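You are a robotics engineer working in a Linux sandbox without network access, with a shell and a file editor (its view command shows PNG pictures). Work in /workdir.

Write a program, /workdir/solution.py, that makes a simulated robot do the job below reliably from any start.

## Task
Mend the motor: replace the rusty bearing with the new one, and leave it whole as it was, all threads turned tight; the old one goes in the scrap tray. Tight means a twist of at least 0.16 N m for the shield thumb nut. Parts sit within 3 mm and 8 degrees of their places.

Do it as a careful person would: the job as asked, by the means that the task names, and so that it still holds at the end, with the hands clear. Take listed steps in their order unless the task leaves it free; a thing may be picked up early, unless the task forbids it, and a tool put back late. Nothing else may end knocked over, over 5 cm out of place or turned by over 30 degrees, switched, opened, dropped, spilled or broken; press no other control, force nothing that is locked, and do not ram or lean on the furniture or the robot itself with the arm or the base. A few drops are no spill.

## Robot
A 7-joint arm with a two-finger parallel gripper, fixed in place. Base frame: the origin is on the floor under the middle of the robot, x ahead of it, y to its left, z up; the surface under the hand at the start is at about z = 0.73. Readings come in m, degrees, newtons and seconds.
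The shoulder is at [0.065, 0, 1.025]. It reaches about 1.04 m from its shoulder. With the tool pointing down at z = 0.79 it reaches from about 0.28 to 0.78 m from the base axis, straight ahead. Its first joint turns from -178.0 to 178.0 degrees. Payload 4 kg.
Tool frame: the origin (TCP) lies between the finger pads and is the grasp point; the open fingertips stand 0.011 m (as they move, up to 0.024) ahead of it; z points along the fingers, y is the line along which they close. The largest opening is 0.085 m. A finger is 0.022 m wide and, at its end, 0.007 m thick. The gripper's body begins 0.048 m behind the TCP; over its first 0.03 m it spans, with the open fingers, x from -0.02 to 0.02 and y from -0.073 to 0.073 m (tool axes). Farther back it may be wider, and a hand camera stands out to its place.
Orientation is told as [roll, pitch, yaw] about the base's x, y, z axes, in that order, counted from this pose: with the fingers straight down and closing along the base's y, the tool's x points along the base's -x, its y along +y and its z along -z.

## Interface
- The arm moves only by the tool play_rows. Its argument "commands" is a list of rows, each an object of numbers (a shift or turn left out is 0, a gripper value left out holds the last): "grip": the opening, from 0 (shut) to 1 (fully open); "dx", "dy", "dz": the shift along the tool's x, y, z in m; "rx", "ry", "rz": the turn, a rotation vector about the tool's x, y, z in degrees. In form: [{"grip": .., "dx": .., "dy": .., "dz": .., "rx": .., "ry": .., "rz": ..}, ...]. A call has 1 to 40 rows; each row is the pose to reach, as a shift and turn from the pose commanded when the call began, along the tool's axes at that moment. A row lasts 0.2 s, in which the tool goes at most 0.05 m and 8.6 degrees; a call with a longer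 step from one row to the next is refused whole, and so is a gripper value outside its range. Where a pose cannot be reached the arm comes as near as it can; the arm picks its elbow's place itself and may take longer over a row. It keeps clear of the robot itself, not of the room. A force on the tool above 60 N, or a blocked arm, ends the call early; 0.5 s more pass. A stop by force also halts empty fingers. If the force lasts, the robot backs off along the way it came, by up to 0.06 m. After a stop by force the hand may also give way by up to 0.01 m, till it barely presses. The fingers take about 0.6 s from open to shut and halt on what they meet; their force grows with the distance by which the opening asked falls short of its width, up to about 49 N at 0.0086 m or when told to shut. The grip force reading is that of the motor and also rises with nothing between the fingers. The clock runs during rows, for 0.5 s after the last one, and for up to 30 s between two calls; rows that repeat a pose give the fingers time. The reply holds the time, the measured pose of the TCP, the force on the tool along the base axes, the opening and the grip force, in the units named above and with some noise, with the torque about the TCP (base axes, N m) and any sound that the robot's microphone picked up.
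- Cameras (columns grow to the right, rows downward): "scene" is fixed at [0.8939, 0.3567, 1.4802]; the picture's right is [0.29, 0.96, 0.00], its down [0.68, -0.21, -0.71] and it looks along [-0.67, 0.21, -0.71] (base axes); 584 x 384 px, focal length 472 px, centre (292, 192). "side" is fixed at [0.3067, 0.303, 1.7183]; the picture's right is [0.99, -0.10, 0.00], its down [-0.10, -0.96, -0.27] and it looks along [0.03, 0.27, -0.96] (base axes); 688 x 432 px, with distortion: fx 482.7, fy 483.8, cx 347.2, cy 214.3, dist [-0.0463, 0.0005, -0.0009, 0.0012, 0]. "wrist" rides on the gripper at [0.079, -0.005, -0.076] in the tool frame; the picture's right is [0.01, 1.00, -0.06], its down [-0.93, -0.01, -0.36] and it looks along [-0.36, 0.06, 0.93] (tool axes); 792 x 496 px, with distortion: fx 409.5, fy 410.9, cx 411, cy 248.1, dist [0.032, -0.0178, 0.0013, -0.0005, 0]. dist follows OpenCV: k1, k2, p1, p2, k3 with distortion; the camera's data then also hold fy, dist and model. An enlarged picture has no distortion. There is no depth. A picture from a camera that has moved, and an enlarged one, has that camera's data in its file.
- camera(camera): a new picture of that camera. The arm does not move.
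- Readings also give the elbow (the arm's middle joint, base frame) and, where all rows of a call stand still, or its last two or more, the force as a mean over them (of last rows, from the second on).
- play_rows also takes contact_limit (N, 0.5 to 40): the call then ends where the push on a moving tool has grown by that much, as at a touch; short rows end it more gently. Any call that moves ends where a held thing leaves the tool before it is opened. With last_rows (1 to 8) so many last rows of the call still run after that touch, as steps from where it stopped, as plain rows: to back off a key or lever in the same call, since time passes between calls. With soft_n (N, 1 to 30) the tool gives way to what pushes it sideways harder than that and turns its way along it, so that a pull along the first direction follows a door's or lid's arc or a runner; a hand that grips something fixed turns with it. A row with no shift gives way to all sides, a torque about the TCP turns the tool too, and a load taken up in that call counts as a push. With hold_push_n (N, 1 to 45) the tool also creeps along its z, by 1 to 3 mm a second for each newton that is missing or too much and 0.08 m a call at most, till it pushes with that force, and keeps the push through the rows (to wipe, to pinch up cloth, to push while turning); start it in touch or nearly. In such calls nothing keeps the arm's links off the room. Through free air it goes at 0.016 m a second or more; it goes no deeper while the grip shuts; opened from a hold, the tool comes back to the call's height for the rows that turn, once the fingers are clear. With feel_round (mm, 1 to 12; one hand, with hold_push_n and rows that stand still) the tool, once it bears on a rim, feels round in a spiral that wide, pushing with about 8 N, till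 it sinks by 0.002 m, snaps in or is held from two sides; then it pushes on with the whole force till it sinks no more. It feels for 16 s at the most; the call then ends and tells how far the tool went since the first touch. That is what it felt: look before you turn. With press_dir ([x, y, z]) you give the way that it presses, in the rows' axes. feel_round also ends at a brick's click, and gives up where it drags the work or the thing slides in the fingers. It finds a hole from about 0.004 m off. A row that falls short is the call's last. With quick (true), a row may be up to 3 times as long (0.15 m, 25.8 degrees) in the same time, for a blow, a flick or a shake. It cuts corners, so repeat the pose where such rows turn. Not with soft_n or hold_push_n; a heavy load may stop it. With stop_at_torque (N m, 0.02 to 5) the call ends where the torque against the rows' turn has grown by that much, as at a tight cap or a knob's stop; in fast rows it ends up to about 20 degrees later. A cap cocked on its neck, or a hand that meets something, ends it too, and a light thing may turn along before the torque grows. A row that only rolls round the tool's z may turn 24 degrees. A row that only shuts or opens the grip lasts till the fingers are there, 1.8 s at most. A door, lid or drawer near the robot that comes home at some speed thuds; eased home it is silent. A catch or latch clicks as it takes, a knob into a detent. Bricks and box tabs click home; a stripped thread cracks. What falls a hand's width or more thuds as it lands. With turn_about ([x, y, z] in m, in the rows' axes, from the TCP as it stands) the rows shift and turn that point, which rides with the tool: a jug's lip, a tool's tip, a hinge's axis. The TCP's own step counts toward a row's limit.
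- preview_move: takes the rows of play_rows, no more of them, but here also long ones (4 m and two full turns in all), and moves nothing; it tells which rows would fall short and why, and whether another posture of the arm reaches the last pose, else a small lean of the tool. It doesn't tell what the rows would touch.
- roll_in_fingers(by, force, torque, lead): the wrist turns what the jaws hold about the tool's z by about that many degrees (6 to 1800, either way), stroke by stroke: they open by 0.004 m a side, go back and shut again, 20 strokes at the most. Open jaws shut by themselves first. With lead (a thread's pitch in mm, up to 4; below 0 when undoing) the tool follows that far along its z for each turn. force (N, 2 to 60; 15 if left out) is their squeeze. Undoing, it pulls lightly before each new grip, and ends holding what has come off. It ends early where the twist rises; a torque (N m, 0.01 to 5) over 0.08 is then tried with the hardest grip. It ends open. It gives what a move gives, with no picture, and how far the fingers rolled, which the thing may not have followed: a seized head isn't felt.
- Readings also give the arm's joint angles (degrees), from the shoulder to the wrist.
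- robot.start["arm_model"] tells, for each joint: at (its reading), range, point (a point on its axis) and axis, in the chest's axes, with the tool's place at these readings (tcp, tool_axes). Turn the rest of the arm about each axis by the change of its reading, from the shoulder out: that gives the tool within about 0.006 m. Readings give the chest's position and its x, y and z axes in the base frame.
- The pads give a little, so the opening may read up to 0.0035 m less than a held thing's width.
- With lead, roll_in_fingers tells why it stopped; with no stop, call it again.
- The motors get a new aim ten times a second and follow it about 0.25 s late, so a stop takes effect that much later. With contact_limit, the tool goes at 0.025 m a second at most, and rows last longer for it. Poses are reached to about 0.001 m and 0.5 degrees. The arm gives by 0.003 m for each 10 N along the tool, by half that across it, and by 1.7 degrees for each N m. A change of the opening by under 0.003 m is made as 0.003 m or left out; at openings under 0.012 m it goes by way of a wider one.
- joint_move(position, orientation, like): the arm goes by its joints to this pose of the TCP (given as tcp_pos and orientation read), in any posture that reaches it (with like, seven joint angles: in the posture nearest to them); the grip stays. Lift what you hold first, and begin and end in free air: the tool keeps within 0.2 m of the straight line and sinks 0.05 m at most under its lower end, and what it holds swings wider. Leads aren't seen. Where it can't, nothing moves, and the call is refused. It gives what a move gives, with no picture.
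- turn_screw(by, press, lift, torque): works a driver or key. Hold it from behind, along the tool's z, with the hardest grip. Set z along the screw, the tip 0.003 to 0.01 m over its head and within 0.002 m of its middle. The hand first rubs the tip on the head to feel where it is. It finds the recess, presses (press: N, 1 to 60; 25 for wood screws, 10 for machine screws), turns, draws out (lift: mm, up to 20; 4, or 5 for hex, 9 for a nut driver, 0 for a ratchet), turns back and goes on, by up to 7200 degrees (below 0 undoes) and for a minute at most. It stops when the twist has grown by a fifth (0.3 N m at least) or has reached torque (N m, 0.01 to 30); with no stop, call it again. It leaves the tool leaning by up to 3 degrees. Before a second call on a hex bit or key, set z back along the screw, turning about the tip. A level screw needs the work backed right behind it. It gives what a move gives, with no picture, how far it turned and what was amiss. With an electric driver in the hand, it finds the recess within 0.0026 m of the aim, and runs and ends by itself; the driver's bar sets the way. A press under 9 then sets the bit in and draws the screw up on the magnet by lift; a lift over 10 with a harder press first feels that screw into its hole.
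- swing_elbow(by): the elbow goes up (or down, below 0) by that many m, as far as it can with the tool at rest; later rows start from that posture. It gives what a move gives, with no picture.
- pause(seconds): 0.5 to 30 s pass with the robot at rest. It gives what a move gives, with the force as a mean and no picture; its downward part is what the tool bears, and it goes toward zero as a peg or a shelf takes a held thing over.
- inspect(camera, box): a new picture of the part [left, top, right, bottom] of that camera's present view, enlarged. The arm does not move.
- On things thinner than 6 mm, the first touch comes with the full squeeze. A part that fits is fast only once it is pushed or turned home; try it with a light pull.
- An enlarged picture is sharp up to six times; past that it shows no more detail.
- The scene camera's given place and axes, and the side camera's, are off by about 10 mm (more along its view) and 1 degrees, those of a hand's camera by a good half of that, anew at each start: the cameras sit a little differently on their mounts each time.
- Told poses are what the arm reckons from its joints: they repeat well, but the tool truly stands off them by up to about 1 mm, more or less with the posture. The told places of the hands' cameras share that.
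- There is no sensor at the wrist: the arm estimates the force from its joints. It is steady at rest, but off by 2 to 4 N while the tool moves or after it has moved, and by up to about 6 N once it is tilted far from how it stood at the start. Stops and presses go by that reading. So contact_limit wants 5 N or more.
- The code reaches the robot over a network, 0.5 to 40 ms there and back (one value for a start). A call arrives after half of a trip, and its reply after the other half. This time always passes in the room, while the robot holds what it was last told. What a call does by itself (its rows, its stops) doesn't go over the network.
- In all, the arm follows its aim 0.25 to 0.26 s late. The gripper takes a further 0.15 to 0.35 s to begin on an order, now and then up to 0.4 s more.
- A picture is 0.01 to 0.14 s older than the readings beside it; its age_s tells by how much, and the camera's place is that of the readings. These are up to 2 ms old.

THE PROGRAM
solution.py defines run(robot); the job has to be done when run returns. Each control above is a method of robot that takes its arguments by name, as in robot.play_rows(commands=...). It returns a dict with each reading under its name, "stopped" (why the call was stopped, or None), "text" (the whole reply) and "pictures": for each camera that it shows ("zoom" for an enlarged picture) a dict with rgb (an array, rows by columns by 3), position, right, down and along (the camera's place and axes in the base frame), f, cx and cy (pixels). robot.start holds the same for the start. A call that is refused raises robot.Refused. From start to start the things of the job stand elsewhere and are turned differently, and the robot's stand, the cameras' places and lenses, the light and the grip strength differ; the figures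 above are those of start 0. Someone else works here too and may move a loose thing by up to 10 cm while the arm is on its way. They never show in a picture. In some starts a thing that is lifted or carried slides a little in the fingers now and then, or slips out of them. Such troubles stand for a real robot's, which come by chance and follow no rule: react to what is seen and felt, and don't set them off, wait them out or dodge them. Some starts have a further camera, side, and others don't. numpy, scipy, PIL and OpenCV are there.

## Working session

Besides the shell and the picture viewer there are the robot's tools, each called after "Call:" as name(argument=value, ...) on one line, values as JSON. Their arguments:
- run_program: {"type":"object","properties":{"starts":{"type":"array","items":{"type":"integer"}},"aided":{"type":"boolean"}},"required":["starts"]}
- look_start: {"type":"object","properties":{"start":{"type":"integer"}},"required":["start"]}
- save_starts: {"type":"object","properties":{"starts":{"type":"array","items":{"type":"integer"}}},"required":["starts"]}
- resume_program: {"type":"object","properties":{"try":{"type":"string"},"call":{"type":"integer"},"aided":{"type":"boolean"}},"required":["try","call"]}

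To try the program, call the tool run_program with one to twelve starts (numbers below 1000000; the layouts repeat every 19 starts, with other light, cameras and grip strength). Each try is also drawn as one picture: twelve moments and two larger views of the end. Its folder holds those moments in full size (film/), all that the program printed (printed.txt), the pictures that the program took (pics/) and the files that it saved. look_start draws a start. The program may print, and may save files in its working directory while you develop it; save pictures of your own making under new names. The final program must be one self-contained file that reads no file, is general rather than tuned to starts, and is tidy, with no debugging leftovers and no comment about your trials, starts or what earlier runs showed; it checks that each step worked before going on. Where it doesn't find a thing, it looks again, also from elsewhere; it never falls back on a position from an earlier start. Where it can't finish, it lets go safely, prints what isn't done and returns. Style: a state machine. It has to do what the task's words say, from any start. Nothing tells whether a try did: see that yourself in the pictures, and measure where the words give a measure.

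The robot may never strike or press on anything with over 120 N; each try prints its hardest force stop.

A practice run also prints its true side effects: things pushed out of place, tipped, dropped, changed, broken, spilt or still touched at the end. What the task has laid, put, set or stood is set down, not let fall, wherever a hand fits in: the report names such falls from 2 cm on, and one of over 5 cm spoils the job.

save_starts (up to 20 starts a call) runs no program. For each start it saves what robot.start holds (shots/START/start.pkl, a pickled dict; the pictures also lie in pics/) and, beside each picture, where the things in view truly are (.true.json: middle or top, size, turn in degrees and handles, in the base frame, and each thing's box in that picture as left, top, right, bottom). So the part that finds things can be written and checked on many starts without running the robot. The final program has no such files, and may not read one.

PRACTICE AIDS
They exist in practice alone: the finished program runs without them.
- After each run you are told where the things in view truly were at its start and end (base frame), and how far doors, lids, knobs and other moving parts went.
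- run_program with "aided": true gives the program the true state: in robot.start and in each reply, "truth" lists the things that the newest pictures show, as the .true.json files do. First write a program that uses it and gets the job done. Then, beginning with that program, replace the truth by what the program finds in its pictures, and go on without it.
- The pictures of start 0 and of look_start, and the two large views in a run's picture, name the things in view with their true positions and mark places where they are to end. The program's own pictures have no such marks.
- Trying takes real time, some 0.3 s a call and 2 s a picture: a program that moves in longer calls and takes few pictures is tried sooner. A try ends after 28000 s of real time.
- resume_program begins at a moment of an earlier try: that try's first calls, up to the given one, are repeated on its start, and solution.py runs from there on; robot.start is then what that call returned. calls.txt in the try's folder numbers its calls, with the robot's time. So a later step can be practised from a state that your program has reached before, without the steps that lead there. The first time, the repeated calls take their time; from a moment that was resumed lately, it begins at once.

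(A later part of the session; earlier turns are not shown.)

```bash
cd /workdir && cat src/c_job.py
```

```text
# ---------------------------------------------------------------- the job

BENCH_Z = 0.74  # rough height of the work; the true one is measured
TRAY_RADIUS, TRAY_RIM, TRAY_FLOOR = 0.065, 0.021, 0.004
STROKE, PITCH = 120, 1 * MM  # a wider stroke would swing the knuckles into the shaft
TIGHTENING = 0.3  # N m
TRIES = 5


class Place(Enum):
    MOTOR = auto()
    HAND = auto()
    BENCH = auto()
    TRAY = auto()


class State(Enum):
    FIND_MOTOR = auto()
    CALIBRATE = auto()
    SURVEY = auto()
    CHOOSE = auto()
    TAKE_OFF = auto()
    PARK = auto()
    DISCARD = auto()
    FETCH = auto()
    MOUNT = auto()
    SECURE = auto()
    INSPECT = auto()
    RECOVER = auto()
    GIVE_UP = auto()
    END = auto()


@dataclass(eq=False)
class Part:
    name: str
    shape: Shape
    x: float = 0.0            # where its seat lies along the motor's x, mm
    place: Place = Place.MOTOR
    secured: bool = True      # known to sit home and fast
    twist: float = 0.0        # its heading on the motor, degrees
    pose: Pose = None         # where it was last known to be
    spot: np.ndarray = None   # where it waits on the bench


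@dataclass
class Hold:
    """How a part sits in the hand, in tool axes, and how the camera saw it when it was gripped."""
    foot: np.ndarray
    axes: np.ndarray
    seen: tuple = None


class Repair:
    """Each state is the method of its name, and returns the next state."""

    def __init__(self, robot):
        self.robot, self.arm = robot, Arm(robot)
        self.old = Part("rusty bearing", BEARING)
        self.new = Part("new bearing", BEARING, place=Place.BENCH, secured=False)
        self.shield, self.fan, self.cap = Part("shield", SHIELD), Part("fan", FAN), Part("cap", CAP)
        self.nuts = [Part("first nut", NUT, -STUD_X), Part("second nut", NUT, STUD_X)]
        self.stack = [self.new, self.shield, *self.nuts, self.fan, self.cap]
        self.part = self.hold = self.motor = self.tray = self.cells = self.room = None

    def run(self):
        state, setbacks = State.FIND_MOTOR, Counter()
        while state is not State.END:
            try:
                state = getattr(self, state.name.lower())()
            except (Setback, self.robot.Refused) as trouble:
                print(f"{state.name}, {self.part.name if self.part else 'motor'}: {trouble}")
                setbacks[state, self.part] += 1
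                if state is State.GIVE_UP:
                    return
                state = State.RECOVER if setbacks[state, self.part] < TRIES else State.GIVE_UP

    # ------------------------------------------------------------ states

    def find_motor(self):
        """Looks down on one likely place after another till the wrist camera sees the fan."""
        self.arm.grip(FULL_OPENING)
        self.arm.rise(BENCH_Z + 0.29)
        roll = math.copysign(110, self.arm.joints[6])
        for place in self.likely_places():
            axes = hand_axes(place, azimuth(place) + roll, 0.22)
            self.arm.glide(place - 0.22 * axes[:, 2], axes)
            fan = recognise(self.arm.view(), FAN, Pose(place), 0.22,
                            sizes=np.geomspace(0.8, 1.25, 9), size=0.05)
            if fan:
                self.motor = Pose(at_height(fan.at, BENCH_Z), fan.yaw, fan.size)
                return State.CALIBRATE
        raise Setback("it is not to be seen")

    def calibrate(self):
        """Solves the motor's pose and size and the camera's mount from views and one touch."""
        arm, motor, views = self.arm, self.motor, []
        crown = joined(self.seated(FAN), self.seated(CAP))
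        side = math.copysign(1, wrap(heading_of(arm.axes) - azimuth(motor.at)))
        for height, roll, aside in ((0.26, 110, 0.08), (0.21, 110, -0.06), (0.21, 20, 0),
                                    (0.26, -70, 0.08), (0.22, -70, -0.07), (0.195, -70, 0)):
            heading = azimuth(motor.at) + side * roll
            at = at_height(motor.at, BENCH_Z + height) + spin(heading) @ [0, aside, 0]
            arm.glide(at, hand_axes(at, heading))
            view = arm.view()
            fan = recognise(view, FAN, replace(motor, at=motor.point([0, 0, FAN.seat])), 0.04,
                            sizes=np.geomspace(0.8, 1.25, 9), size=0.05)
            if not fan:
                raise Setback("it went out of sight")
            views.append((arm.close_up(view, joined(crown, PLATE), motor), fan))
        motor = triangulate(views, motor)
        views = [view for view, _ in views]
        motor = fit(views, crown, motor, 3 * MM, z=0.01, yaw=5, size=0.05, mount=True)
        yaws = azimuth(motor.at) + np.arange(-105, 75, 0.5)
        yaw = max(yaws, key=lambda a: sum(v.support(PLATE, replace(motor, yaw=a)) for v in views))
        self.fan.twist = wrap(motor.yaw - yaw, FAN.period)
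        edges = joined(moved(crown, yaw=self.fan.twist), PLATE)
        self.motor = fit(views, edges, replace(motor, yaw=yaw), 2 * MM,
                         z=0.01, yaw=2, size=0.02, mount=True)
        arm.grip(CAP.straddle * self.mm)
        self.hover(self.motor.at, BENCH_Z + 0.19 - self.floor)
        if not arm.feel(-0.075 * UP, 2 * MM):
            raise Setback("the cap is not where it was seen")
        top = arm.at[2] - fingertip(arm.width)
        arm.rise(BENCH_Z + 0.19)
        error = top - self.motor.point([0, 0, MOTOR_HEIGHT])[2]
        for view in views:
            view.correct(view.error + np.r_[error * UP @ views[-1].told_axes, 0, 0, 0])
        summit = fit(views, moved(edges, [0, 0, -MOTOR_HEIGHT]),
                     replace(self.motor, at=at_height(self.motor.at, top)), 2 * MM,
                     yaw=2, size=0.02, mount=True)
        self.motor = replace(summit, at=summit.point([0, 0, -MOTOR_HEIGHT]))
        if min(view.support(edges, self.motor) for view in views) < 0.4:
            raise Setback("its pictures do not agree")
        arm.camera_error = views[0].error
        return State.SURVEY

    def survey(self):
        """Finds the tray and the new bearing, and bare bench for the parts that come off."""
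        arm, cell, bare = self.arm, 4 * MM, False
        arm.grip(FULL_OPENING)
        for x in (-200, 200):
            middle = self.motor.point([x, 0, 0])
            self.hover(middle, 0.26)
            view = arm.view()
            colours, valid, self.cells = view.from_above(self.motor.at, 0.5, cell)
            shares = tint(cv2.GaussianBlur(colours, (0, 0), 0.7))
            usual = np.median(shares[valid & (apart(self.cells, middle) < 0.09)], axis=0)
            bare = bare | valid & (np.linalg.norm(shares - usual, axis=-1) < 0.03)
            self.tray = self.tray or find_tray(view, middle + TRAY_RIM * UP)
            self.new.pose = self.new.pose or self.spot_on_bench(view, self.new, middle, 0.25)
        bare |= apart(self.cells, self.motor.at) < MOTOR_RADIUS * self.mm
        labels, _ = ndimage.label(ndimage.median_filter(bare, 3))
        bare = labels == labels[len(bare) // 2, len(bare) // 2]
        self.room = cell * (ndimage.distance_transform_edt(bare) - ndimage.distance_transform_edt(~bare))
        if not self.tray:
            self.locate_tray()
        if not self.new.pose:
            self.locate(self.new)
        for part in (self.fan, self.shield, self.cap, *self.nuts):
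            part.spot = self.free_spot(part)
        return State.CHOOSE

    def choose(self):
        """Strips the motor from the top till the old bearing is scrapped, then builds it up."""
        if self.old.place is not Place.TRAY:
            self.part = next((p for p in reversed(self.stack) if p.place is Place.MOTOR), self.old)
            return State.TAKE_OFF if self.part.place is Place.MOTOR else State.FETCH
        self.part = next((p for p in self.stack if not p.secured), None)
        if not self.part:
            return State.INSPECT
        return State.SECURE if self.part.place is Place.MOTOR else State.FETCH

    def take_off(self):
        part, shape = self.part, self.part.shape
        self.arm.grip(self.opening(shape))
        self.locate_motor()
        part.pose = self.seat(part)
        if not part.secured:
            part.pose = replace(part.pose, at=part.pose.at + self.feel_for(part) * UP)
            self.arm.shift(5 * MM * UP)
            self.arm.grip(self.opening(shape))
        part.secured = False
        if shape is NUT:
            self.unscrew(part)
        else:
            self.grasp(part, self.motor.yaw)
            free = self.motor.point([0, 0, SHAFT_TOP + 1])[2] + self.hold.foot[2]
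            if not self.slide(free):
                raise Setback("it does not come off")
        part.place = Place.HAND
        self.arm.rise(self.clear_height())
        self.check_grip()
        return State.DISCARD if part is self.old else State.PARK

    def park(self):
        part = self.part
        if part.spot is None:
            part.spot = self.free_spot(part)
        self.set_down(Pose(part.spot, self.motor.yaw + part.twist, self.motor.size), self.motor.yaw)
        part.place = Place.BENCH
        self.arm.rise(self.floor + 0.1)
        if not self.spot_on_bench(self.arm.view(), part, part.pose.at, 0.02):
            raise Setback("it does not stand where it was put")
        return State.CHOOSE

    def discard(self):
        self.locate_tray()
        bearing = azimuth(self.tray.at)
        self.set_down(Pose(at_height(self.tray.at, self.floor + TRAY_FLOOR), 0, self.motor.size),
                      bearing + wrap(self.tray.yaw + 90 - bearing, 180))
        self.part.place = Place.BENCH
        self.check_scrapped()
        return State.CHOOSE

    def fetch(self):
        part = self.part
        self.arm.grip(self.opening(part.shape))
        self.grasp(part, self.locate(part))
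        part.place = Place.HAND
        self.arm.rise(self.clear_height())
        self.check_grip()
        return State.DISCARD if part is self.old else State.MOUNT

    def mount(self):
        """Lowers the part over its shaft or stud, trying round about where it catches."""
        arm, part, shape = self.arm, self.part, self.part.shape
        if shape.radius < 30:
            self.locate_motor()
        seat = self.seat(part)
        pin = STUD_TOP if shape is NUT else SHAFT_TOP
        rest = {NUT: 68, BEARING: 121, CAP: 117}.get(shape, shape.seat)
        slack = 1.8 * MM if shape is BEARING else 3 * MM
        heading = self.motor.yaw + (STROKE / 2 if shape is NUT else 0)
        goal = replace(seat, at=self.motor.point([part.x, 0, rest]))
        at = self.bring_over(goal, heading, (pin - rest) * self.mm + 0.015)
        for offset in self.offsets():
            if offset.any():
                arm.shift(2 * MM * UP)
                arm.shift(at_height(at + offset, arm.aim[2]) - arm.aim)
            high = arm.touch_down(at[2])
            self.check_grip()
            if high < slack:
                break
        if high >= slack or high < -5 * MM and shape is not BEARING:
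            raise Setback("it does not go on")
        if shape is BEARING:
            self.slide(at[2] + (shape.seat - rest) * self.mm + MM)
        arm.grip(self.opening(shape))
        part.place, self.hold = Place.MOTOR, None
        return State.SECURE

    def secure(self):
        """Screws or presses the part home, and proves that by the height of its top."""
        part, shape = self.part, self.part.shape
        if shape is NUT:
            self.screw_on(part)
        high = self.feel_for(part)
        if shape in (BEARING, CAP):
            high -= self.press(high, 30, 48)
        elif shape is not NUT and high > MM:
            high -= self.press(high, 5, 12)
        self.arm.rise(self.clear_height())
        if abs(high) > 1.5 * MM:
            raise Setback("it does not sit home")
        part.secured = True
        if self.stack[-1].secured is False and part in (self.new, self.nuts[1]):
            self.arm.grip(FULL_OPENING)
            self.locate_motor()
        return State.CHOOSE

    def inspect(self):
        self.arm.grip(FULL_OPENING)
        self.check_scrapped()
        self.locate_motor()
        self.hover(self.motor.at, 0.25)
        print("The motor is mended.")
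        return State.END

    def recover(self):
        """Gets the hand clear. A part still held is set down; a lost one is looked for."""
        if self.room is None:
            return State.FIND_MOTOR
        arm, part = self.arm, self.part or self.old
        arm.relax()
        if part.place is Place.HAND and self.hold and self.is_gripped():
            arm.rise(self.clear_height())
            return State.DISCARD if part is self.old else State.PARK
        self.hold = None
        arm.grip(self.opening(part.shape))
        arm.rise(self.clear_height())
        if part.place is Place.HAND:
            part.pose = replace(part.pose, at=at_height(arm.at, self.floor))
            part.place = Place.MOTOR if apart(arm.at, self.seat(part).at) < 0.01 else Place.BENCH
        return State.CHOOSE

    def give_up(self):
        undone = [f"the {p.name} is not in place" for p in self.stack if not p.secured]
        if self.old.place is not Place.TRAY:
            undone.append("the rusty bearing is not in the tray")
        print("Not done:", "; ".join(undone) or "the last check")
        return State.END

    # ------------------------------------------------------------ the model of the bench

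    @property
    def mm(self):
        """A millimetre of the shapes, in m."""
        return MM * self.motor.size

    @property
    def floor(self):
        return self.motor.at[2]

    @staticmethod
    def seated(shape, twist=0.0):
        return moved(joined(shape.face, shape.detail), [0, 0, shape.seat], twist)

    def seat(self, part):
        return Pose(self.motor.point([part.x, 0, part.shape.seat]),
                    self.motor.yaw + part.twist, self.motor.size)

    def opening(self, shape):
        return shape.waist * self.mm + 0.012

    def motor_shape(self):
        """How the motor looks from above with the parts that are on it now."""
        top = self.seated(CAP) if self.cap.place is Place.MOTOR else SHAFT
        for part in (self.fan, self.shield):
            if part.place is Place.MOTOR:
                return replace(part.shape, face=moved(part.shape.face, [0, 0, part.shape.seat], part.twist),
                               detail=joined(PLATE, top, moved(part.shape.detail, [0, 0, part.shape.seat])))
        return replace(SHIELD, face=HOUSING, detail=joined(PLATE, top, STUDS))

    def obstacles(self, but):
        """Everything on the bench, or due to stand there, but one part: (foot, radius, height)."""
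        things = [(self.motor.at, FAN.radius * self.mm, MOTOR_HEIGHT * self.mm)]
        things += [(self.motor.point([x, y, 0]), 40 * self.mm, 5 * self.mm)
                   for x in (-52, 52) for y in (-34, 34)]
        if self.tray:
            things.append((self.tray.at, TRAY_RADIUS, TRAY_RIM))
        for part in (*self.stack, self.old):
            at = part.pose.at if part.place is Place.BENCH and part.pose else part.spot
< truncated lines 346-379 >
...+ 0.06 * UP, heading)[:, 1]
            if pose.at[2] < self.floor - 5 * MM:
                for side in (-1, 1):
                    finger = pose.at + side * across * (self.opening(shape) / 2 + 0.005)
                    room = min(room, -self.room.flat[apart(self.cells, finger).argmin()] - 0.012)
            return min(room, 0.015) - 0.05 * abs(across[2]) - 1e-5 * abs(wrap(heading - usual))

        headings = usual + np.arange(-180, 180, 10)
        return max(headings[np.abs(wrap(headings - azimuth(pose.at))) < 165], key=merit)

    # ------------------------------------------------------------ looking

    def likely_places(self):
        """Where the fixed cameras show a fan or are aimed, then places all round the robot."""
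        level = BENCH_Z + FAN.seat * MM
        views = [View(self.robot.camera(camera=name)["pictures"][name])
                 for name in ("side", "scene") if name in self.robot.start["pictures"]]
        aims = [Pose(view.onto_level(view.at + view.axes[:, 2], level)) for view in views]
        fans = [recognise(view, FAN, aim, 0.4, sizes=(0.94, 1, 1.06), size=0.05)
                for view, aim in zip(views, aims)]
        places = [at_height(pose.at, level) for pose in fans + aims if pose]
        places += [at_height(SHOULDER, level) + spin(azimuth(self.arm.at) + side) @ [0.5, 0, 0]
                   for side in (0, 30, -30, 60, -60)]
        return [place for place in places if 0.3 < apart(place, SHOULDER) < 0.75]

    def lookouts(self, last):
        """Places to look for a thing: where it was last, round that, then round the motor."""
        places = [] if last is None else [at_height(last.at, self.floor)]
        places += [places[0] + spin(a) @ [0.09, 0, 0] for a in range(0, 360, 90) if last]
        places += [self.motor.point([x, y, 0]) for x, y in
                   ((260, -90), (260, 90), (0, 110), (-260, 90), (-260, -90), (0, -110))]
        for index, place in enumerate(places):
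            if 0.3 < apart(place, SHOULDER) < 0.88:
                self.hover(place, 0.28 if index else 0.22)
                yield self.arm.view(), place

    def locate_motor(self):
        shape = self.motor_shape()
        edges = joined(shape.face, shape.detail)
        for heading in (0, 0, 60, -60):
            self.hover(self.motor.at, turned=heading)
            view = self.arm.view()
            pose = recognise(view, shape, self.motor, 0.12)
            if pose:
                pose = fit([self.arm.close_up(view, edges, pose)], edges, pose, 1.5 * MM, yaw=3)
                shifted, self.motor = apart(pose.at, self.motor.at), pose
                if shifted < 0.01:
                    return
        raise Setback("the motor is not to be seen")

    def locate_tray(self):
        for view, place in self.lookouts(self.tray):
            tray = find_tray(view, place + TRAY_RIM * UP)
            if tray:
                self.tray = tray
                return view
        raise Setback("the tray is not to be seen")

    def check_scrapped(self):
        view = self.locate_tray()
        guess = Pose(at_height(self.tray.at, self.floor + TRAY_FLOOR), 0, self.motor.size)
        if not recognise(view, BEARING, guess, 0.04, z=0.01):
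            raise Setback("the old bearing does not show in the tray")
        self.old.place = Place.TRAY

    def spot_on_bench(self, view, part, place, radius):
        others = [p for p in (*self.stack, self.old)
                  if p is not part and p.pose and p.place in (Place.BENCH, Place.TRAY)]
        taken = [(p.pose.at, p.shape.radius * self.mm) for p in others] + [(self.motor.at, 0.06)]
        guess = Pose(at_height(place, self.floor), part.pose.yaw if part.pose else 0, self.motor.size)
        return recognise(view, part.shape, guess, radius, taken, z=0.005)

    def locate(self, part):
        """Finds a part on the bench and stops close above it; gives the heading to grip it at."""
        shape = part.shape
        edges = joined(shape.face, shape.detail)
        for view, place in self.lookouts(part.pose):
            pose = self.spot_on_bench(view, part, place, 0.16)
            if not pose:
                continue
            part.pose = pose
            heading = self.heading_for(part)
            near = pose.point([0, 0, shape.height]) + 0.055 * UP
            self.hover(at_height(near, self.floor), turned=heading - self.motor.yaw)
            self.arm.glide(near, hand_axes(near, heading))
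            view = self.arm.view()
            pose = recognise(view, shape, pose, 0.02, z=0.01)
            if pose:
                views = [self.arm.close_up(view, edges, pose)]
                yaw = 3 * bool(shape.period)
                pose = fit(views, edges, pose, MM, z=0.01, yaw=yaw)
                if abs(pose.at[2] - self.floor) < 4 * MM:
                    top = pose.point([0, 0, shape.height])
                    foot = views[0].onto_level(top, top[2] + self.floor - pose.at[2])
                    pose = fit(views, edges, replace(pose, at=at_height(foot, self.floor)), MM, yaw=yaw)
                part.pose = pose
                return heading
        raise Setback("it is not to be seen")

    def held_pose(self):
        axes = self.arm.axes @ self.hold.axes
        tilt = np.cross(UP, axes[:, 2])
        level = turn(-tilt) @ axes
        return Pose(self.arm.at + self.arm.axes @ self.hold.foot,
                    math.degrees(math.atan2(level[1, 0], level[0, 0])), self.motor.size, tuple(tilt[:2]))

    def measure_hold(self):
        """Compares the held part with how it looked before, and follows any slide in the fingers."""
        arm, hold, shape = self.arm, self.hold, self.part.shape
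        edges = joined(shape.face, shape.detail)
        pose = self.held_pose()
        view = arm.close_up(arm.view(), edges, pose)
        pose = fit([view], edges, pose, 1.5 * MM, xy=0.003, z=0.003, yaw=3 * bool(shape.period), tilt=0.05)
        seen = ((pose.at - arm.at) @ arm.axes, arm.axes.T @ pose.axes())
        before = hold.seen or seen
        tipped = seen[1] @ before[1].T
        slid = np.linalg.norm(seen[0] - before[0]) > MM or Rotation.from_matrix(tipped).magnitude() > 0.025
        if slid:
            hold.foot, hold.axes = hold.foot + seen[0] - before[0], tipped @ hold.axes
        hold.seen = seen if slid else before
        self.last_seen = seen
        return slid

    # ------------------------------------------------------------ handling

    def clear_height(self):
        """The TCP's height at which fingers and load pass over the motor."""
        hanging = max(0.024, self.hold.foot[2] if self.hold else 0)
        return self.floor + MOTOR_HEIGHT * self.mm + 0.025 + hanging

    def travel(self, at, axes):
        """Goes to a pose over everything that stands on the bench."""
        arm, clear = self.arm, self.clear_height()
        if apart(arm.aim, at) > 0.02:
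            arm.rise(clear)
            if at[2] < clear - MM:
                over = at_height(at, clear)
                arm.glide(over, axes if in_reach(over, axes[:, 2]) else hand_axes(over, heading_of(axes)))
        arm.glide(at, axes)

    def hover(self, place, height=0.0, turned=0.0):
        """Points the hand at a place on the bench from at least that height."""
        height = max(height, self.clear_height() - self.floor)
        axes = hand_axes(place, self.motor.yaw + turned, 1.05 * height)
        self.travel(place + axes[:, 2] * height / axes[2, 2], axes)

    def grasp(self, part, heading):
        arm, shape = self.arm, part.shape
        tips = part.pose.point([0, 0, shape.tips])
        axes = hand_axes(tips + 0.07 * UP, heading)
        at = tips - axes[:, 2] * fingertip(shape.waist * self.mm) + 0.011 * abs(axes[2, 0]) * UP
        arm.glide(at_height(at, arm.aim[2]), axes)
        if arm.feel(at - arm.aim) and arm.at[2] > at[2] + 2 * MM:
            raise Setback("the fingers met something on their way down")
        arm.grip(0)
        foot = (part.pose.at - arm.at) @ arm.axes
        self.hold = Hold(foot * [1, 0, 1], axes.T @ part.pose.axes())
        self.check_grip()
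        self.measure_hold()

    def is_gripped(self):
        return -4 * MM < self.arm.width - self.part.shape.waist * self.mm < 3 * MM

    def check_grip(self):
        if not self.is_gripped():
            raise Setback("it is not in the fingers")

    def hand_for(self, pose, heading):
        """The tool's pose that puts the held part at the pose; a round part leaves the heading free."""
        axes = pose.axes() @ self.hold.axes.T
        if not self.part.shape.period:
            axes = spin(heading - heading_of(axes)) @ axes
        top = pose.at - axes @ self.hold.foot + 0.03 * UP
        if not in_reach(top, axes[:, 2]):
            axes = hand_axes(top, heading_of(axes))
        return pose.at - axes @ self.hold.foot, axes

    def bring_over(self, pose, heading, gap):
        """Carries the held part to gap above the pose; gives the TCP's place for the pose itself."""
        for _ in range(3):
            at, axes = self.hand_for(pose, heading)
            self.travel(at + gap * UP, axes)
            self.check_grip()
            if not self.measure_hold():
                break
        return at

    def set_down(self, pose, heading):
        high = self.arm.touch_down(self.bring_over(pose, heading, 0.035)[2])
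        self.check_grip()
        if not -0.014 < high < 0.007:
            raise Setback("it does not come to stand")
        self.part.pose, self.hold = pose, None
        self.arm.grip(self.opening(self.part.shape))

    def slide(self, z):
        """Works the gripped part along the shaft till the TCP is at z; False if it sticks.

        A tight part is twisted to and fro on the way, which takes most of the friction away.
        """
        arm, stalls = self.arm, 0
        way = math.copysign(1, z - arm.at[2])
        while way * (z - arm.at[2]) > 0 and stalls < 5:
            before = arm.at[2]
            lead = way * (8 + 2 * stalls) * MM + before - arm.aim[2]
            if self.part.shape in (BEARING, CAP):
                arm.twirl([(lead * (i + 1) / 8, 20 * n, None) for i, n in enumerate((1, 2, 1, 0, -1, -2, -1, 0))])
            else:
                arm.shift(lead * UP, 5 * MM)
            self.check_grip()
            stalls = stalls + 1 if way * (arm.at[2] - before) < MM else 0
        if abs(arm.at[2] - arm.aim[2]) > 2 * MM:
            arm.relax()
        return stalls < 5

    def press(self, depth, least, most):
        """Presses down with least newtons, or up to most till it has sunk by depth; tells how far it sank."""
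        arm, idle, start = self.arm, self.arm.force, self.arm.at[2]
        load = np.zeros(3)
        for _ in range(40):
            if load[2] > (least if start - arm.at[2] > depth - 0.4 * MM else most):
                break
            arm.shift(np.r_[0.1 * MM * load[:2], -3.5 * MM], 2 * MM)
            load = arm.force - idle
        arm.relax()
        return start - arm.at[2]

    def feel_for(self, part):
        """How far a part on the motor stands above its seat; if it is not there, it counts as lost."""
        high = self.touch_top(part)
        if high < -3 * MM:
            part.place, part.pose = Place.BENCH, replace(self.seat(part), at=at_height(self.arm.at, self.floor))
            raise Setback("it is not on the motor")
        return high

    def touch_top(self, part):
        """Sets the fingertips on a mounted part; tells how far its top is above where it belongs."""
        arm, shape = self.arm, part.shape
        width = shape.straddle * self.mm
        at = self.seat(part).point([0, 0, shape.height]) + fingertip(width) * UP
        above = max(arm.aim[2] + (shape.height - shape.tips) * self.mm, at[2]) + 0.008
        arm.rise(above)
        arm.grip(width)
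        self.travel(at_height(at, above), hand_axes(at, self.motor.yaw))
        return arm.touch_down(at[2])

    @staticmethod
    def offsets():
        yield np.zeros(3)
        for radius, count in ((0.8 * MM, 6), (1.7 * MM, 10)):
            for index in range(count):
                yield spin(360 * index / count) @ [radius, 0, 0]

    # ------------------------------------------------------------ the nuts

    def strokes(self, count, way, squeeze):
        """Turns the nut between the open fingers, stroke by stroke: way is 1 for on, -1 for off."""
        opened = NUT.waist * self.mm + 0.008
        parts = np.linspace(0, 1, 6)
        there = [(-way * PITCH * STROKE / 360 * f, way * STROKE * f) for f in parts]
        stroke = [(*step, squeeze) for step in there] + [(*step, opened) for step in there[::-1]]
        for done in range(0, count, 3):
            self.arm.twirl(stroke * min(3, count - done))

    def reach_for_nut(self, nut, tips, heading):
        arm = self.arm
        at = self.motor.point([nut.x, 0, tips]) + fingertip(NUT.waist * self.mm) * UP
        arm.rise(at[2] + 0.025)
        arm.grip(self.opening(NUT))
        self.travel(at + 0.025 * UP, hand_axes(at, heading))
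        if arm.feel(at - arm.aim):
            raise Setback("the fingers met something on their way down")

    def unscrew(self, nut):
        arm, light = self.arm, NUT.waist * self.mm - 5 * MM
        self.reach_for_nut(nut, 71, self.motor.yaw - STROKE / 2)
        for count in (18, 2, 2, 6, 12):
            self.strokes(2, -1, 0)
            self.strokes(count, -1, light)
            arm.grip(0)
            arm.twirl([(PITCH * f / 3, -STROKE * f, None) for f in np.linspace(0.2, 1, 5)])
            self.check_grip()
            start = arm.at[2]
            arm.shift(3 * MM * UP, MM)
            if arm.at[2] - start > 1.8 * MM:
                self.hold = Hold((3.2 * self.mm + fingertip(arm.width)) * UP, arm.aim_axes.T)
                self.measure_hold()
                return arm.shift(0.012 * UP, 4 * MM)
            arm.shift(-(3 * MM + PITCH / 3) * UP)
            arm.grip(self.opening(NUT))
            arm.twirl([(0, STROKE * f, None) for f in np.linspace(0.2, 1, 5)])
        raise Setback("it does not come off")

    def screw_on(self, nut):
        """Runs the nut down with a light grip, which slips at the seat, then tightens it."""
        light, high = NUT.waist * self.mm - 5 * MM, 7 * self.mm
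        for _ in range(4):
            self.reach_for_nut(nut, 71, self.motor.yaw + STROKE / 2)
            self.strokes(math.ceil(high / PITCH * 360 / STROKE) + 1, 1, light)
            high = self.touch_top(nut)
            if high < 0.8 * MM:
                break
        else:
            raise Setback("it does not run down its thread")
        self.reach_for_nut(nut, 68, self.motor.yaw + 45)
        stopped = self.arm.read(self.robot.roll_in_fingers(by=450, force=20, torque=TIGHTENING, lead=PITCH / MM))
        self.arm.lose_aim()
        if "torque asked" not in stopped:
            raise Setback("it does not come tight")


def run(robot):
    Repair(robot).run()
```

```bash
cd /workdir && sed -n 340,385p src/c_job.py && cat src/z_debug.py && cat build.sh && tail -5 solution.py
```

```text
        things += [(self.motor.point([x, y, 0]), 40 * self.mm, 5 * self.mm)
                   for x in (-52, 52) for y in (-34, 34)]
        if self.tray:
            things.append((self.tray.at, TRAY_RADIUS, TRAY_RIM))
        for part in (*self.stack, self.old):
            at = part.pose.at if part.place is Place.BENCH and part.pose else part.spot
            if part is not but and at is not None:
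                things.append((at, part.shape.radius * self.mm, part.shape.height * self.mm))
        return things

    def hand_room(self, part, at, heading):
        """The least gap between other things and the hand as it grips the part there."""
        half = self.opening(part.shape) / 2
        pieces = [(0, half + 0.005, 0.0, 0.012), (0, half + 0.02, 0.03, 0.016),
                  (0, 0.055, 0.055, 0.02), (0.079, 0.025, 0.07, 0.025)]
        gaps = [apart(at + spin(heading) @ [x, side * y, 0], foot) - radius - girth
                for x, y, z, girth in pieces for side in (-1, 1)
                for foot, radius, height in self.obstacles(part)
                if part.shape.tips * self.mm + z < height + 0.008]
        return np.min(gaps, axis=0)

    def free_spot(self, part):
        """The bare place nearest to motor and robot that has room for the part and the hand."""
        radius = part.shape.radius * self.mm
        gaps = [apart(self.cells, foot) - r - radius for foot, r, _ in self.obstacles(part)]
        gaps += [self.room - max(radius / 2, 0.02), self.hand_room(part, self.cells, self.motor.yaw)]
        cost = (apart(self.cells, self.motor.at) + 0.5 * apart(self.cells, SHOULDER)
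                - 50 * np.minimum(np.min(gaps, axis=0), 0.018))
        cost[~in_reach(self.cells + 0.14 * UP) | (apart(self.cells, SHOULDER) < 0.33)] = np.inf
        return self.cells[np.unravel_index(cost.argmin(), cost.shape)]

    def heading_for(self, part):
        """The heading at which a part on the bench is gripped best."""
        pose, shape = part.pose, part.shape
        usual = pose.yaw - part.twist if shape.period else self.motor.yaw
        usual = self.motor.yaw + wrap(usual - self.motor.yaw, shape.period or 360)

        def merit(heading):
            room = self.hand_room(part, pose.at, heading)
            across = hand_axes(pose.at + 0.06 * UP, heading)[:, 1]
            if pose.at[2] < self.floor - 5 * MM:
                for side in (-1, 1):
                    finger = pose.at + side * across * (self.opening(shape) / 2 + 0.005)
                    room = min(room, -self.room.flat[apart(self.cells, finger).argmin()] - 0.012)
            return min(room, 0.015) - 0.05 * abs(across[2]) - 1e-5 * abs(wrap(heading - usual))



# ======== development hooks (not part of the final file)
import pickle, time, traceback
_L = open("log.txt", "w"); _REC = []; _T0 = time.time(); _S = {"n": 0, "t": 0, "truth": None, "pics": 0}
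def log(*a):
    print(f"{_S['n']:4d} {_S['t']:6.1f} p{_S['pics']:<3d}", *a, file=_L, flush=True)
def f1(v, k=1000): return ",".join(f"{x*k:.1f}" for x in np.ravel(v))
def fp(p): return None if p is None else f"({f1(p.at)}|{p.yaw:.1f}|{p.size:.4f}|{f1(p.tilt,57.3)})"
class _Rob:
    def __init__(s, r): s.r = r; s.start = r.start; s.Refused = r.Refused; _S["truth"] = r.start.get("truth"); _REC.append(("start", {}, _strip(r.start)))
    def __getattr__(s, name):
        def call(**k):
            if name == "roll_in_fingers" and _S["truth"]: s.camera(camera="wrist"); log("  before roll", _tr("first nut"))
            try: rep = getattr(s.r, name)(**k)
            except s.Refused as e: _REC.append((name, k, str(e))); log("REFUSED", name, e); raise
            _S["n"] += 1; _S["t"] = rep.get("t", _S["t"]); _S["truth"] = rep.get("truth") or _S["truth"]
            _S["pics"] += len(rep.get("pictures") or ())
            _REC.append((name, k, _strip(rep)))
            if name not in ("camera", "inspect"):
                log("    .", name[:5], len(k.get("commands", ())), f1(rep["tcp_pos"]), "o", f1(rep["orientation"], 1), "F", f1(rep["contact_force"], 1), "w", f1(rep["gripper_width"]), rep["grip_force"], "j3 %.0f" % rep["joint angles"][2], (rep["stopped"] or "")[:45], rep.get("heard", ""), rep.get("fingers rolled", ""))
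            if name == "roll_in_fingers" and _S["truth"]: s.camera(camera="wrist"); log("  after roll", _tr("first nut"), rep["stopped"], rep.get("fingers rolled"))
            return rep
        return call
def _strip(rep):
    return {**rep, "pictures": {n: {k: v for k, v in p.items() if k != "rgb"} for n, p in (rep.get("pictures") or {}).items()}}
_NAMES = {"cap": "shaft cap", "fan": "motor fan", "shield": "motor end shield", "first nut": "shield thumb nut", "second nut": "shield thumb nut"}
def _tr(name): return [(f1(t.get("centre", t.get("top"))), t["yaw"], t.get("tilt")) for t in _S["truth"] or () if t["name"] == _NAMES.get(name, name)]
def _hook(name, after):
    plain = getattr(Repair, name)
    def f(self, *a, **k):
        if name.upper() in State.__members__: log("STATE", name, self.part.name if self.part else "", int(time.time() - _T0))
        try: out = plain(self, *a, **k)
        except Setback as e: log("SETBACK", name, e); raise
        text = after(self, out, *a)
        if text is not None: log(" ", name, text)
        if STOP(self, name): raise KeyboardInterrupt
        return out
    setattr(Repair, name, f)
def _tl(ax): return f1(Rotation.from_matrix(ax @ np.diag([1., -1, -1])).as_rotvec(degrees=True), 1)
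_AFTER = dict(
    find_motor=lambda s, o: fp(s.motor),
    calibrate=lambda s, o: f"{fp(s.motor)} err {f1(s.arm.camera_error)} twist {s.fan.twist:.1f} true {[(t['centre'], t['yaw'], t['size'][0] / .16, t['foot_top_z']) for t in _S['truth'] or () if t['name'] == 'fan motor']}",
    survey=lambda s, o: f"tray {fp(s.tray)} new {fp(s.new.pose)} spots {[f1(((p.spot - s.motor.at) @ s.motor.axes())[:2]) for p in s.stack[1:]]}",
    locate_motor=lambda s, o, *a: f"{fp(s.motor)} {_tr('fan motor')}",
    locate_tray=lambda s, o: f"{fp(s.tray)} {_tr('motor scrap')}",
    locate=lambda s, o, p, *a: f"{fp(p.pose)} heading {o} {_tr(p.name)}",
    measure_hold=lambda s, o: f"foot {f1(s.hold.foot)} {'SLID' if o else ''} seen {f1(s.last_seen[0])} axis {f1(s.last_seen[1][:2, 2], 57.3)} {_tr(s.part.name)}",
    touch_top=lambda s, o, p: f"{o * 1000:.2f}")
for _n in {*_AFTER, *(n.lower() for n in State.__members__ if n != "END")}: _hook(_n, _AFTER.get(_n, lambda *a: None))
def run(robot):
    global JOB
    try:
        JOB = Repair(_Rob(robot)); JOB.run()
    except KeyboardInterrupt: print("stopped by hook")
    except Exception: print(traceback.format_exc()[-900:])
    finally:
        pickle.dump(_REC, open("rec.pkl", "wb")); print("sim", _S["t"], "real", int(time.time() - _T0), "calls", _S["n"], "pics", _S["pics"])
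#!/bin/bash
# build.sh [final | "<stop expression>"]
cd /workdir
cat src/a_vision.py src/b_arm.py src/c_job.py > solution.py
if [ "$1" != final ]; then cat src/z_debug.py >> solution.py; echo "STOP = lambda s, name: ${1:-False}" >> solution.py; fi
python3 -m py_compile solution.py && wc -l solution.py
    except KeyboardInterrupt: print("stopped by hook")
    except Exception: print(traceback.format_exc()[-900:])
    finally:
        pickle.dump(_REC, open("rec.pkl", "wb")); print("sim", _S["t"], "real", int(time.time() - _T0), "calls", _S["n"], "pics", _S["pics"])
STOP = lambda s, name: False
```

```bash
cd /workdir && cat src/a_vision.py
```

```text
"""Replaces the rusty bearing of a fan motor with the new one.

The job is a state machine (class Repair). Parts are found by fitting their outlines to the
wrist camera's pictures; heights and seats are confirmed by touch.
"""
import math
from collections import Counter
from contextlib import suppress
from dataclasses import dataclass, replace
from enum import Enum, auto

import cv2
import numpy as np
from scipy import fft, ndimage, optimize
from scipy.spatial.transform import Rotation

MM = 0.001
UP = np.array([0.0, 0.0, 1.0])


# ---------------------------------------------------------------- geometry

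def spin(degrees):
    """Rotation matrix about z."""
    return Rotation.from_euler("z", degrees, degrees=True).as_matrix()


def turn(vector):
    """Rotation matrix of a rotation vector in radians."""
    return Rotation.from_rotvec(vector).as_matrix()


def wrap(degrees, period=360.0):
    return (degrees + period / 2) % period - period / 2


def apart(a, b):
    """Level distance between points."""
    return np.linalg.norm((a - b)[..., :2], axis=-1)


def at_height(point, z):
    return np.array([point[0], point[1], z])


@dataclass(frozen=True, eq=False)
class Pose:
    """The middle of a thing's foot, its heading (degrees), scale and tilt (radians)."""
    at: np.ndarray
    yaw: float = 0.0
    size: float = 1.0
    tilt: tuple = (0.0, 0.0)

    def axes(self):
        return turn([*self.tilt, 0]) @ spin(self.yaw)

    def point(self, local_mm):
        return self.at + np.asarray(local_mm) * MM * self.size @ self.axes().T


# ---------------------------------------------------------------- outlines
# An outline is an array of edge samples, each a point (mm) and a tangent.

def ring(radius, z, x=0.0, start=0.0, end=360.0):
    """A level circle or arc."""
    count = int(np.clip(radius * 4, 24, 72) * (end - start) / 360)
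    a = np.radians(np.linspace(start, end, count, endpoint=False))
    c, s = np.cos(a), np.sin(a)
    return np.c_[x + radius * c, radius * s, z + 0 * a, -s, c, 0 * a]


def chain(*corners, gap=4.0):
    """Straight lines through the corners."""
    samples = []
    for a, b in zip(np.array(corners[:-1], float), np.array(corners[1:], float)):
        length = np.linalg.norm(b - a)
        count = max(1, round(length / gap))
        samples += [np.r_[a + (b - a) * (i + 0.5) / count, (b - a) / length] for i in range(count)]
    return np.array(samples)


def joined(*outlines):
    return np.vstack(outlines)


def moved(edges, shift=(0, 0, 0), yaw=0.0):
    r = spin(yaw)
    return np.c_[edges[:, :3] @ r.T + shift, edges[:, 3:] @ r.T]


def repeated(edges, times, first=0.0):
    """Copies spread evenly round the z axis."""
    return joined(*(moved(edges, yaw=first + 360 * i / times) for i in range(times)))


@dataclass(frozen=True, eq=False)
class Shape:
    """A kind of part at scale 1, in mm from the middle of its foot."""
    face: np.ndarray    # the nearly level outline that it is searched by
    detail: np.ndarray  # further edges, for the exact fit
    period: float       # turn after which it looks the same; 0 if round
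    radius: float
    height: float
    seat: float         # height of its foot on the motor
    waist: float        # diameter where it is gripped
    tips: float         # height of the fingertips in that grip
    straddle: float     # opening at which the fingertips stand on its top


NOTHING = np.zeros((0, 6))
BLADE = chain((16.6, -11.2, 13.2), (31, -22.9, 13.3), (52.9, -43.9, 13.1), (62.7, -40.9, 15.1),
              (72.1, -33.1, 16.6), (78, -20, 18.8), (80.4, 0, 21.8), (78.1, 19.3, 24.5),
              (72.3, 33, 26.6), (62.9, 41, 28.4), (53, 44, 29.9), (31.5, 23.6, 29.9),
              (16.5, 11.3, 29.8))
SLOT = chain((28, 1.9, 5.1), (41.9, 1.9, 5.1), (41.9, -1.9, 5.1), (28, -1.9, 5.1), (28, 1.9, 5.1))
EAR = joined(ring(10.35, 5.1, 60, -110, 110), chain((46, 9, 5.1), (54, 9, 5.1), gap=2),
             chain((46, -9, 5.1), (54, -9, 5.1), gap=2))

CAP = Shape(ring(10, 15), NOTHING,
            period=0, radius=11, height=15, seat=115, waist=22, tips=3, straddle=6)
FAN = Shape(repeated(BLADE, 3, 90), ring(18.5, 44),
            period=120, radius=81, height=44, seat=70, waist=38, tips=32.5, straddle=20)
NUT = Shape(joined(ring(10, 16), ring(3.25, 16)), NOTHING,
            period=0, radius=11, height=16, seat=61, waist=22, tips=4, straddle=9)
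SHIELD = Shape(joined(ring(47.1, 5.1), repeated(SLOT, 12, 15), repeated(EAR, 2)),
               joined(ring(21.4, 20), ring(9.5, 20)),
               period=180, radius=71, height=20, seat=56, waist=43, tips=7.5, straddle=23)
BEARING = Shape(joined(*(ring(r, 10) for r in (15.5, 12.95, 8.45, 5.9))), NOTHING,
                period=0, radius=16, height=10, seat=60, waist=32, tips=1.2, straddle=19.3)

MOTOR_HEIGHT, MOTOR_RADIUS, SHAFT_TOP, STUD_TOP, STUD_X = 130, 95, 124, 75, 60
PLATE = repeated(chain((79.9, -61.75, 5), (79.9, 61.75, 5), (-79.9, 61.75, 5), gap=6), 2)
HOUSING = joined(ring(47, 56), ring(43.2, 56), repeated(ring(6.1, 56, STUD_X), 2))
STUDS = repeated(ring(2.1, STUD_TOP, STUD_X), 2)
SHAFT = ring(4.5, SHAFT_TOP)


# ---------------------------------------------------------------- vision

MOUNT_ERROR = np.array([0.006, 0.006, 0.015, 0.01, 0.01, 0.01])  # likely size, m and radians


def sample(image, pixels):
    grid = np.clip(pixels, -1e4, 1e4).astype(np.float32)
    return cv2.remap(image, grid, None, cv2.INTER_LINEAR, borderMode=cv2.BORDER_REPLICATE)


def slopes(image):
    return [cv2.Sobel(image, cv2.CV_32F, *way, scale=0.125) for way in ((1, 0), (0, 1))]


def tint(colours):
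    """The shares of red, green and blue, which shade leaves alone."""
    return (colours + 3) / (colours + 3).sum(-1, keepdims=True)


class View:
    """One picture with its camera's place, corrected by the error of the camera's mount."""

    def __init__(self, picture, error=np.zeros(6)):
        self.rgb = np.asarray(picture["rgb"], np.float32)
        self.size = np.array(self.rgb.shape[1::-1])
        self.focal = np.array([picture["f"], picture.get("fy", picture["f"])])
        self.centre = np.array([picture["cx"], picture["cy"]]) - 0.5
        self.dist = picture.get("dist", np.zeros(5))
        self.told_at = np.array(picture["position"], float)
        told = np.array([picture[k] for k in ("right", "down", "along")], float).T
        self.told_axes = Rotation.from_matrix(told).as_matrix()
        self.slopes = slopes(cv2.GaussianBlur(self.rgb, (0, 0), 1.0))
        self.correct(error)

    def correct(self, error):
        self.error = error
        self.at = self.told_at + self.told_axes @ error[:3]
        self.axes = self.told_axes @ turn(error[3:])

    def project(self, points):
        local = (points - self.at) @ self.axes
        depth = np.maximum(local[..., 2], 1e-3)
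        x, y = local[..., 0] / depth, local[..., 1] / depth
        k1, k2, p1, p2, k3 = self.dist
        r2 = np.minimum(x * x + y * y, 2.5)
        gain = 1 + r2 * (k1 + r2 * (k2 + r2 * k3))
        bent = np.stack([x * gain + 2 * p1 * x * y + p2 * (r2 + 2 * x * x),
                         y * gain + p1 * (r2 + 2 * y * y) + 2 * p2 * x * y], -1)
        return bent * self.focal + self.centre

    def pixels_per_m(self, point):
        return self.focal[0] / max((point - self.at) @ self.axes[:, 2], 0.02)

    def inside(self, pixels):
        return np.all((pixels > 2) & (pixels < self.size - 3), -1)

    def onto_level(self, points, z):
        """Where the lines of sight through the points meet the height z."""
        rays = points - self.at
        return self.at + rays * (z - self.at[2]) / rays[..., 2:]

    def from_above(self, middle, half, cell):
        """The picture laid onto the level plane through middle: colours, validity, places."""
        steps = np.arange(-round(half / cell), round(half / cell) + 1) * cell
        x, y = np.meshgrid(steps, steps)
        places = np.stack([x, y, 0 * x], -1) + middle
        pixels = self.project(places)
        blur = max(0.5, 0.4 * cell * self.pixels_per_m(middle))
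        return sample(cv2.GaussianBlur(self.rgb, (0, 0), blur), pixels), self.inside(pixels), places

    def contrast(self, pixels, normals):
        """Strength of edges that run square to the normals, at pixels of shape (n, m, 2)."""
        gx, gy = (sample(g, pixels) for g in self.slopes)
        nx, ny = normals[:, None, :1], normals[:, None, 1:]
        across = ((gx * nx + gy * ny) ** 2).sum(-1)
        along = ((gy * nx - gx * ny) ** 2).sum(-1)
        return np.sqrt(across) * (across > 6 * along) * self.inside(pixels)

    def snap(self, edges, pose, reach):
        """The samples with an edge of the picture within reach: points, that edge, its normal."""
        pixels = self.project(pose.point(edges[:, :3]))
        along = self.project(pose.point(edges[:, :3] + 0.1 * edges[:, 3:])) - pixels
        along /= np.linalg.norm(along, axis=1, keepdims=True) + 1e-12
        normals = np.c_[-along[:, 1], along[:, 0]]
        span = max(2.0, reach * self.pixels_per_m(pose.point(edges[:, :3].mean(0))))
        shifts = np.linspace(-span, span, 2 * math.ceil(span * 1.5) + 1)
        profile = self.contrast(pixels[:, None] + shifts[None, :, None] * normals[:, None], normals)
        left, mid, right = profile[:, :-2], profile[:, 1:-1], profile[:, 2:]
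        peaks = mid * ((mid >= left) & (mid > right) & (left > 0) & (right > 0) & (mid > 2.5))
        best = (np.sqrt(peaks) * np.exp(-(shifts[1:-1] / span) ** 2)).argmax(1)
        rows = np.arange(len(best))
        a, b, c = left[rows, best], mid[rows, best], right[rows, best]
        shift = shifts[best + 1] + (shifts[1] - shifts[0]) * (a - c) / (2 * (a - 2 * b + c) - 1e-9)
        found = peaks[rows, best] > 0
        return edges[found, :3], (pixels + shift[:, None] * normals)[found], normals[found]

    def support(self, edges, pose):
        """The share of an outline that the picture shows at this pose."""
        return len(self.snap(edges, pose, 0.5 * MM)[0]) / len(edges)


def search(view, face, guess, radius, period, sizes, taken):
    """The likeliest poses of a level outline within radius of the guess, best first."""
    span = np.linalg.norm(face[:, :2], axis=1).max() * MM * guess.size
    cell = max(span / 35, 0.8 * MM)
    middle = guess.point([0, 0, face[:, 2].mean()])
    colours, valid, places = view.from_above(middle, radius + span * max(sizes), cell)
    gx, gy = slopes(colours)
    field = ((gx + 1j * gy) ** 2).sum(-1)
    field = ndimage.gaussian_filter(field / (np.abs(field) + 60) * valid, 0.8)
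    shape = [fft.next_fast_len(len(field))] * 2
    spectrum = fft.fft2(field, shape)
    yaws = guess.yaw + (np.arange(-period / 2, period / 2, 4.0) if period else np.zeros(1))
    trials = [(yaw, size) for yaw in yaws for size in sizes]
    best, which = np.full(field.shape, -1.0), np.zeros(field.shape, int)
    for index, (yaw, size) in enumerate(trials):
        edges = moved(face, [0, 0, -face[:, 2].mean()], yaw) * MM * guess.size * size
        flat = view.onto_level(middle + edges[:, :3], middle[2])
        along = (view.onto_level(middle + edges[:, :3] + edges[:, 3:], middle[2]) - flat) @ [1, 1j, 0]
        cells = np.round((flat - middle) / cell).astype(int)
        stamp = np.zeros(shape, np.complex64)
        np.add.at(stamp, (cells[:, 1], cells[:, 0]), -(along / np.abs(along)) ** 2)
        score = fft.ifft2(spectrum * fft.fft2(stamp).conj()).real[:len(field), :len(field)]
        which[score > best] = index
        best = np.maximum(best, score)
    best[apart(places, middle) > radius] = -1
    for at, r in taken:
        best[apart(places, at) < r] = -1
    poses = []
    for _ in range(6):
        peak = np.unravel_index(best.argmax(), best.shape)
        yaw, size = trials[which[peak]]
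        foot = places[peak] - (middle - guess.at) * size
        poses.append(Pose(foot, yaw, guess.size * size))
        best[apart(places, places[peak]) < 0.4 * span] = -1
    return poses


def fit(views, edges, pose, reach, xy=0.01, z=0.0, yaw=0.0, size=0.0, tilt=0.0, mount=False):
    """Moves a pose till its outline lies on the pictures' edges, looking first within reach.

    The named values say how far each quantity may plausibly change. With mount, the error of
    the camera's mount is solved too, and left in the views.
    """
    spread = np.r_[xy, xy, z, yaw, size, tilt, tilt, MOUNT_ERROR * mount]
    free, error = np.flatnonzero(spread), views[0].error
    scales = [view.pixels_per_m(pose.point(edges[:, :3].mean(0))) for view in views]

    def apply(values):
        d = np.zeros(len(spread))
        d[free] = values * spread[free]
        for view in views if mount else ():
            view.correct(error + d[7:])
        return Pose(pose.at + d[:3], pose.yaw + d[3], pose.size + d[4], tuple(pose.tilt + d[5:7]))

    def misfit(values, pairs):
        trial = apply(values)
        return np.concatenate([((view.project(trial.point(points)) - pixels) * normals).sum(1) / k
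                               for view, k, (points, pixels, normals) in zip(views, scales, pairs)])

    values, unit = np.zeros(len(free)), np.eye(len(free))
    for within in np.geomspace(reach, 0.6 * MM, 8):
        pairs = [view.snap(edges, apply(values), within) for view in views]
        for _ in range(3):
            gaps = misfit(values, pairs)
            rates = np.array([(misfit(values + 1e-3 * e, pairs) - gaps) / 1e-3 for e in unit])
            weighted = rates / (4 * ((within / 4) ** 2 + gaps ** 2))
            values = values - np.linalg.solve(weighted @ rates.T + unit, weighted @ gaps + values)
    return apply(values)


def recognise(view, shape, guess, radius, taken=(), sizes=(1.0,), **freedom):
    """The pose of a part within radius of the guess, or None; taken lists circles to pass over."""
    def refined(pose):
        return fit([view], shape.face, pose, 3 * MM, yaw=5 * bool(shape.period), **freedom)

    def merit(pose):
        hidden = any(apart(pose.at, at) < r for at, r in taken)
        return 0 if hidden else view.support(shape.face, pose)

    poses = [guess] + search(view, shape.face, guess, radius, shape.period, sizes, taken)
    best = max(map(refined, poses), key=merit)
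    return best if merit(best) > 0.5 else None


def find_tray(view, middle):
    """The pose of the red tray whose rim lies level with middle, x along its long side, or None."""
    cell = 1.5 * MM
    colours, valid, places = view.from_above(middle, 0.25, cell)
    shares = tint(colours)
    red = (shares[..., 0] > 0.43) & (shares[..., 1] - shares[..., 2] < 0.1) & valid
    red = ndimage.binary_opening(ndimage.binary_fill_holes(ndimage.binary_closing(red)), iterations=8)
    border = ~ndimage.binary_erosion(valid, iterations=2)
    labels, count = ndimage.label(red)
    for blob in (labels == label for label in range(1, count + 1)):
        centre, sides, yaw = cv2.minAreaRect(places[blob][:, :2].astype(np.float32))
        solid = blob.sum() * cell ** 2 > 0.8 * sides[0] * sides[1] and not border[blob].any()
        if solid and 0.055 < min(sides) < 0.105 and 0.075 < max(sides) < 0.14:
            return Pose(np.array([*centre, middle[2]]), yaw + 90 * (sides[1] > sides[0]))
    return None


def triangulate(sightings, motor):
    """A first motor pose and camera mount from (view, pose of the fan in it) pairs."""
    points = FAN.face[:, :3]
    pixels = [view.project(replace(fan, yaw=motor.yaw + wrap(fan.yaw - motor.yaw, FAN.period)).point(points))
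              for view, fan in sightings]
    spread = np.r_[0.02, 0.02, 0.01, 5, 0.1, MOUNT_ERROR]

    def apply(values):
        d = values * spread
        for view, _ in sightings:
            view.correct(d[5:])
        return Pose(motor.at + d[:3], motor.yaw + d[3], 1 + d[4])

    def misfit(values):
        places = apply(values).point(points + [0, 0, FAN.seat])
        gaps = [view.project(places) - seen for (view, _), seen in zip(sightings, pixels)]
        return np.r_[np.ravel(gaps) / 20, values]

    return apply(optimize.least_squares(misfit, np.zeros(len(spread))).x)
```

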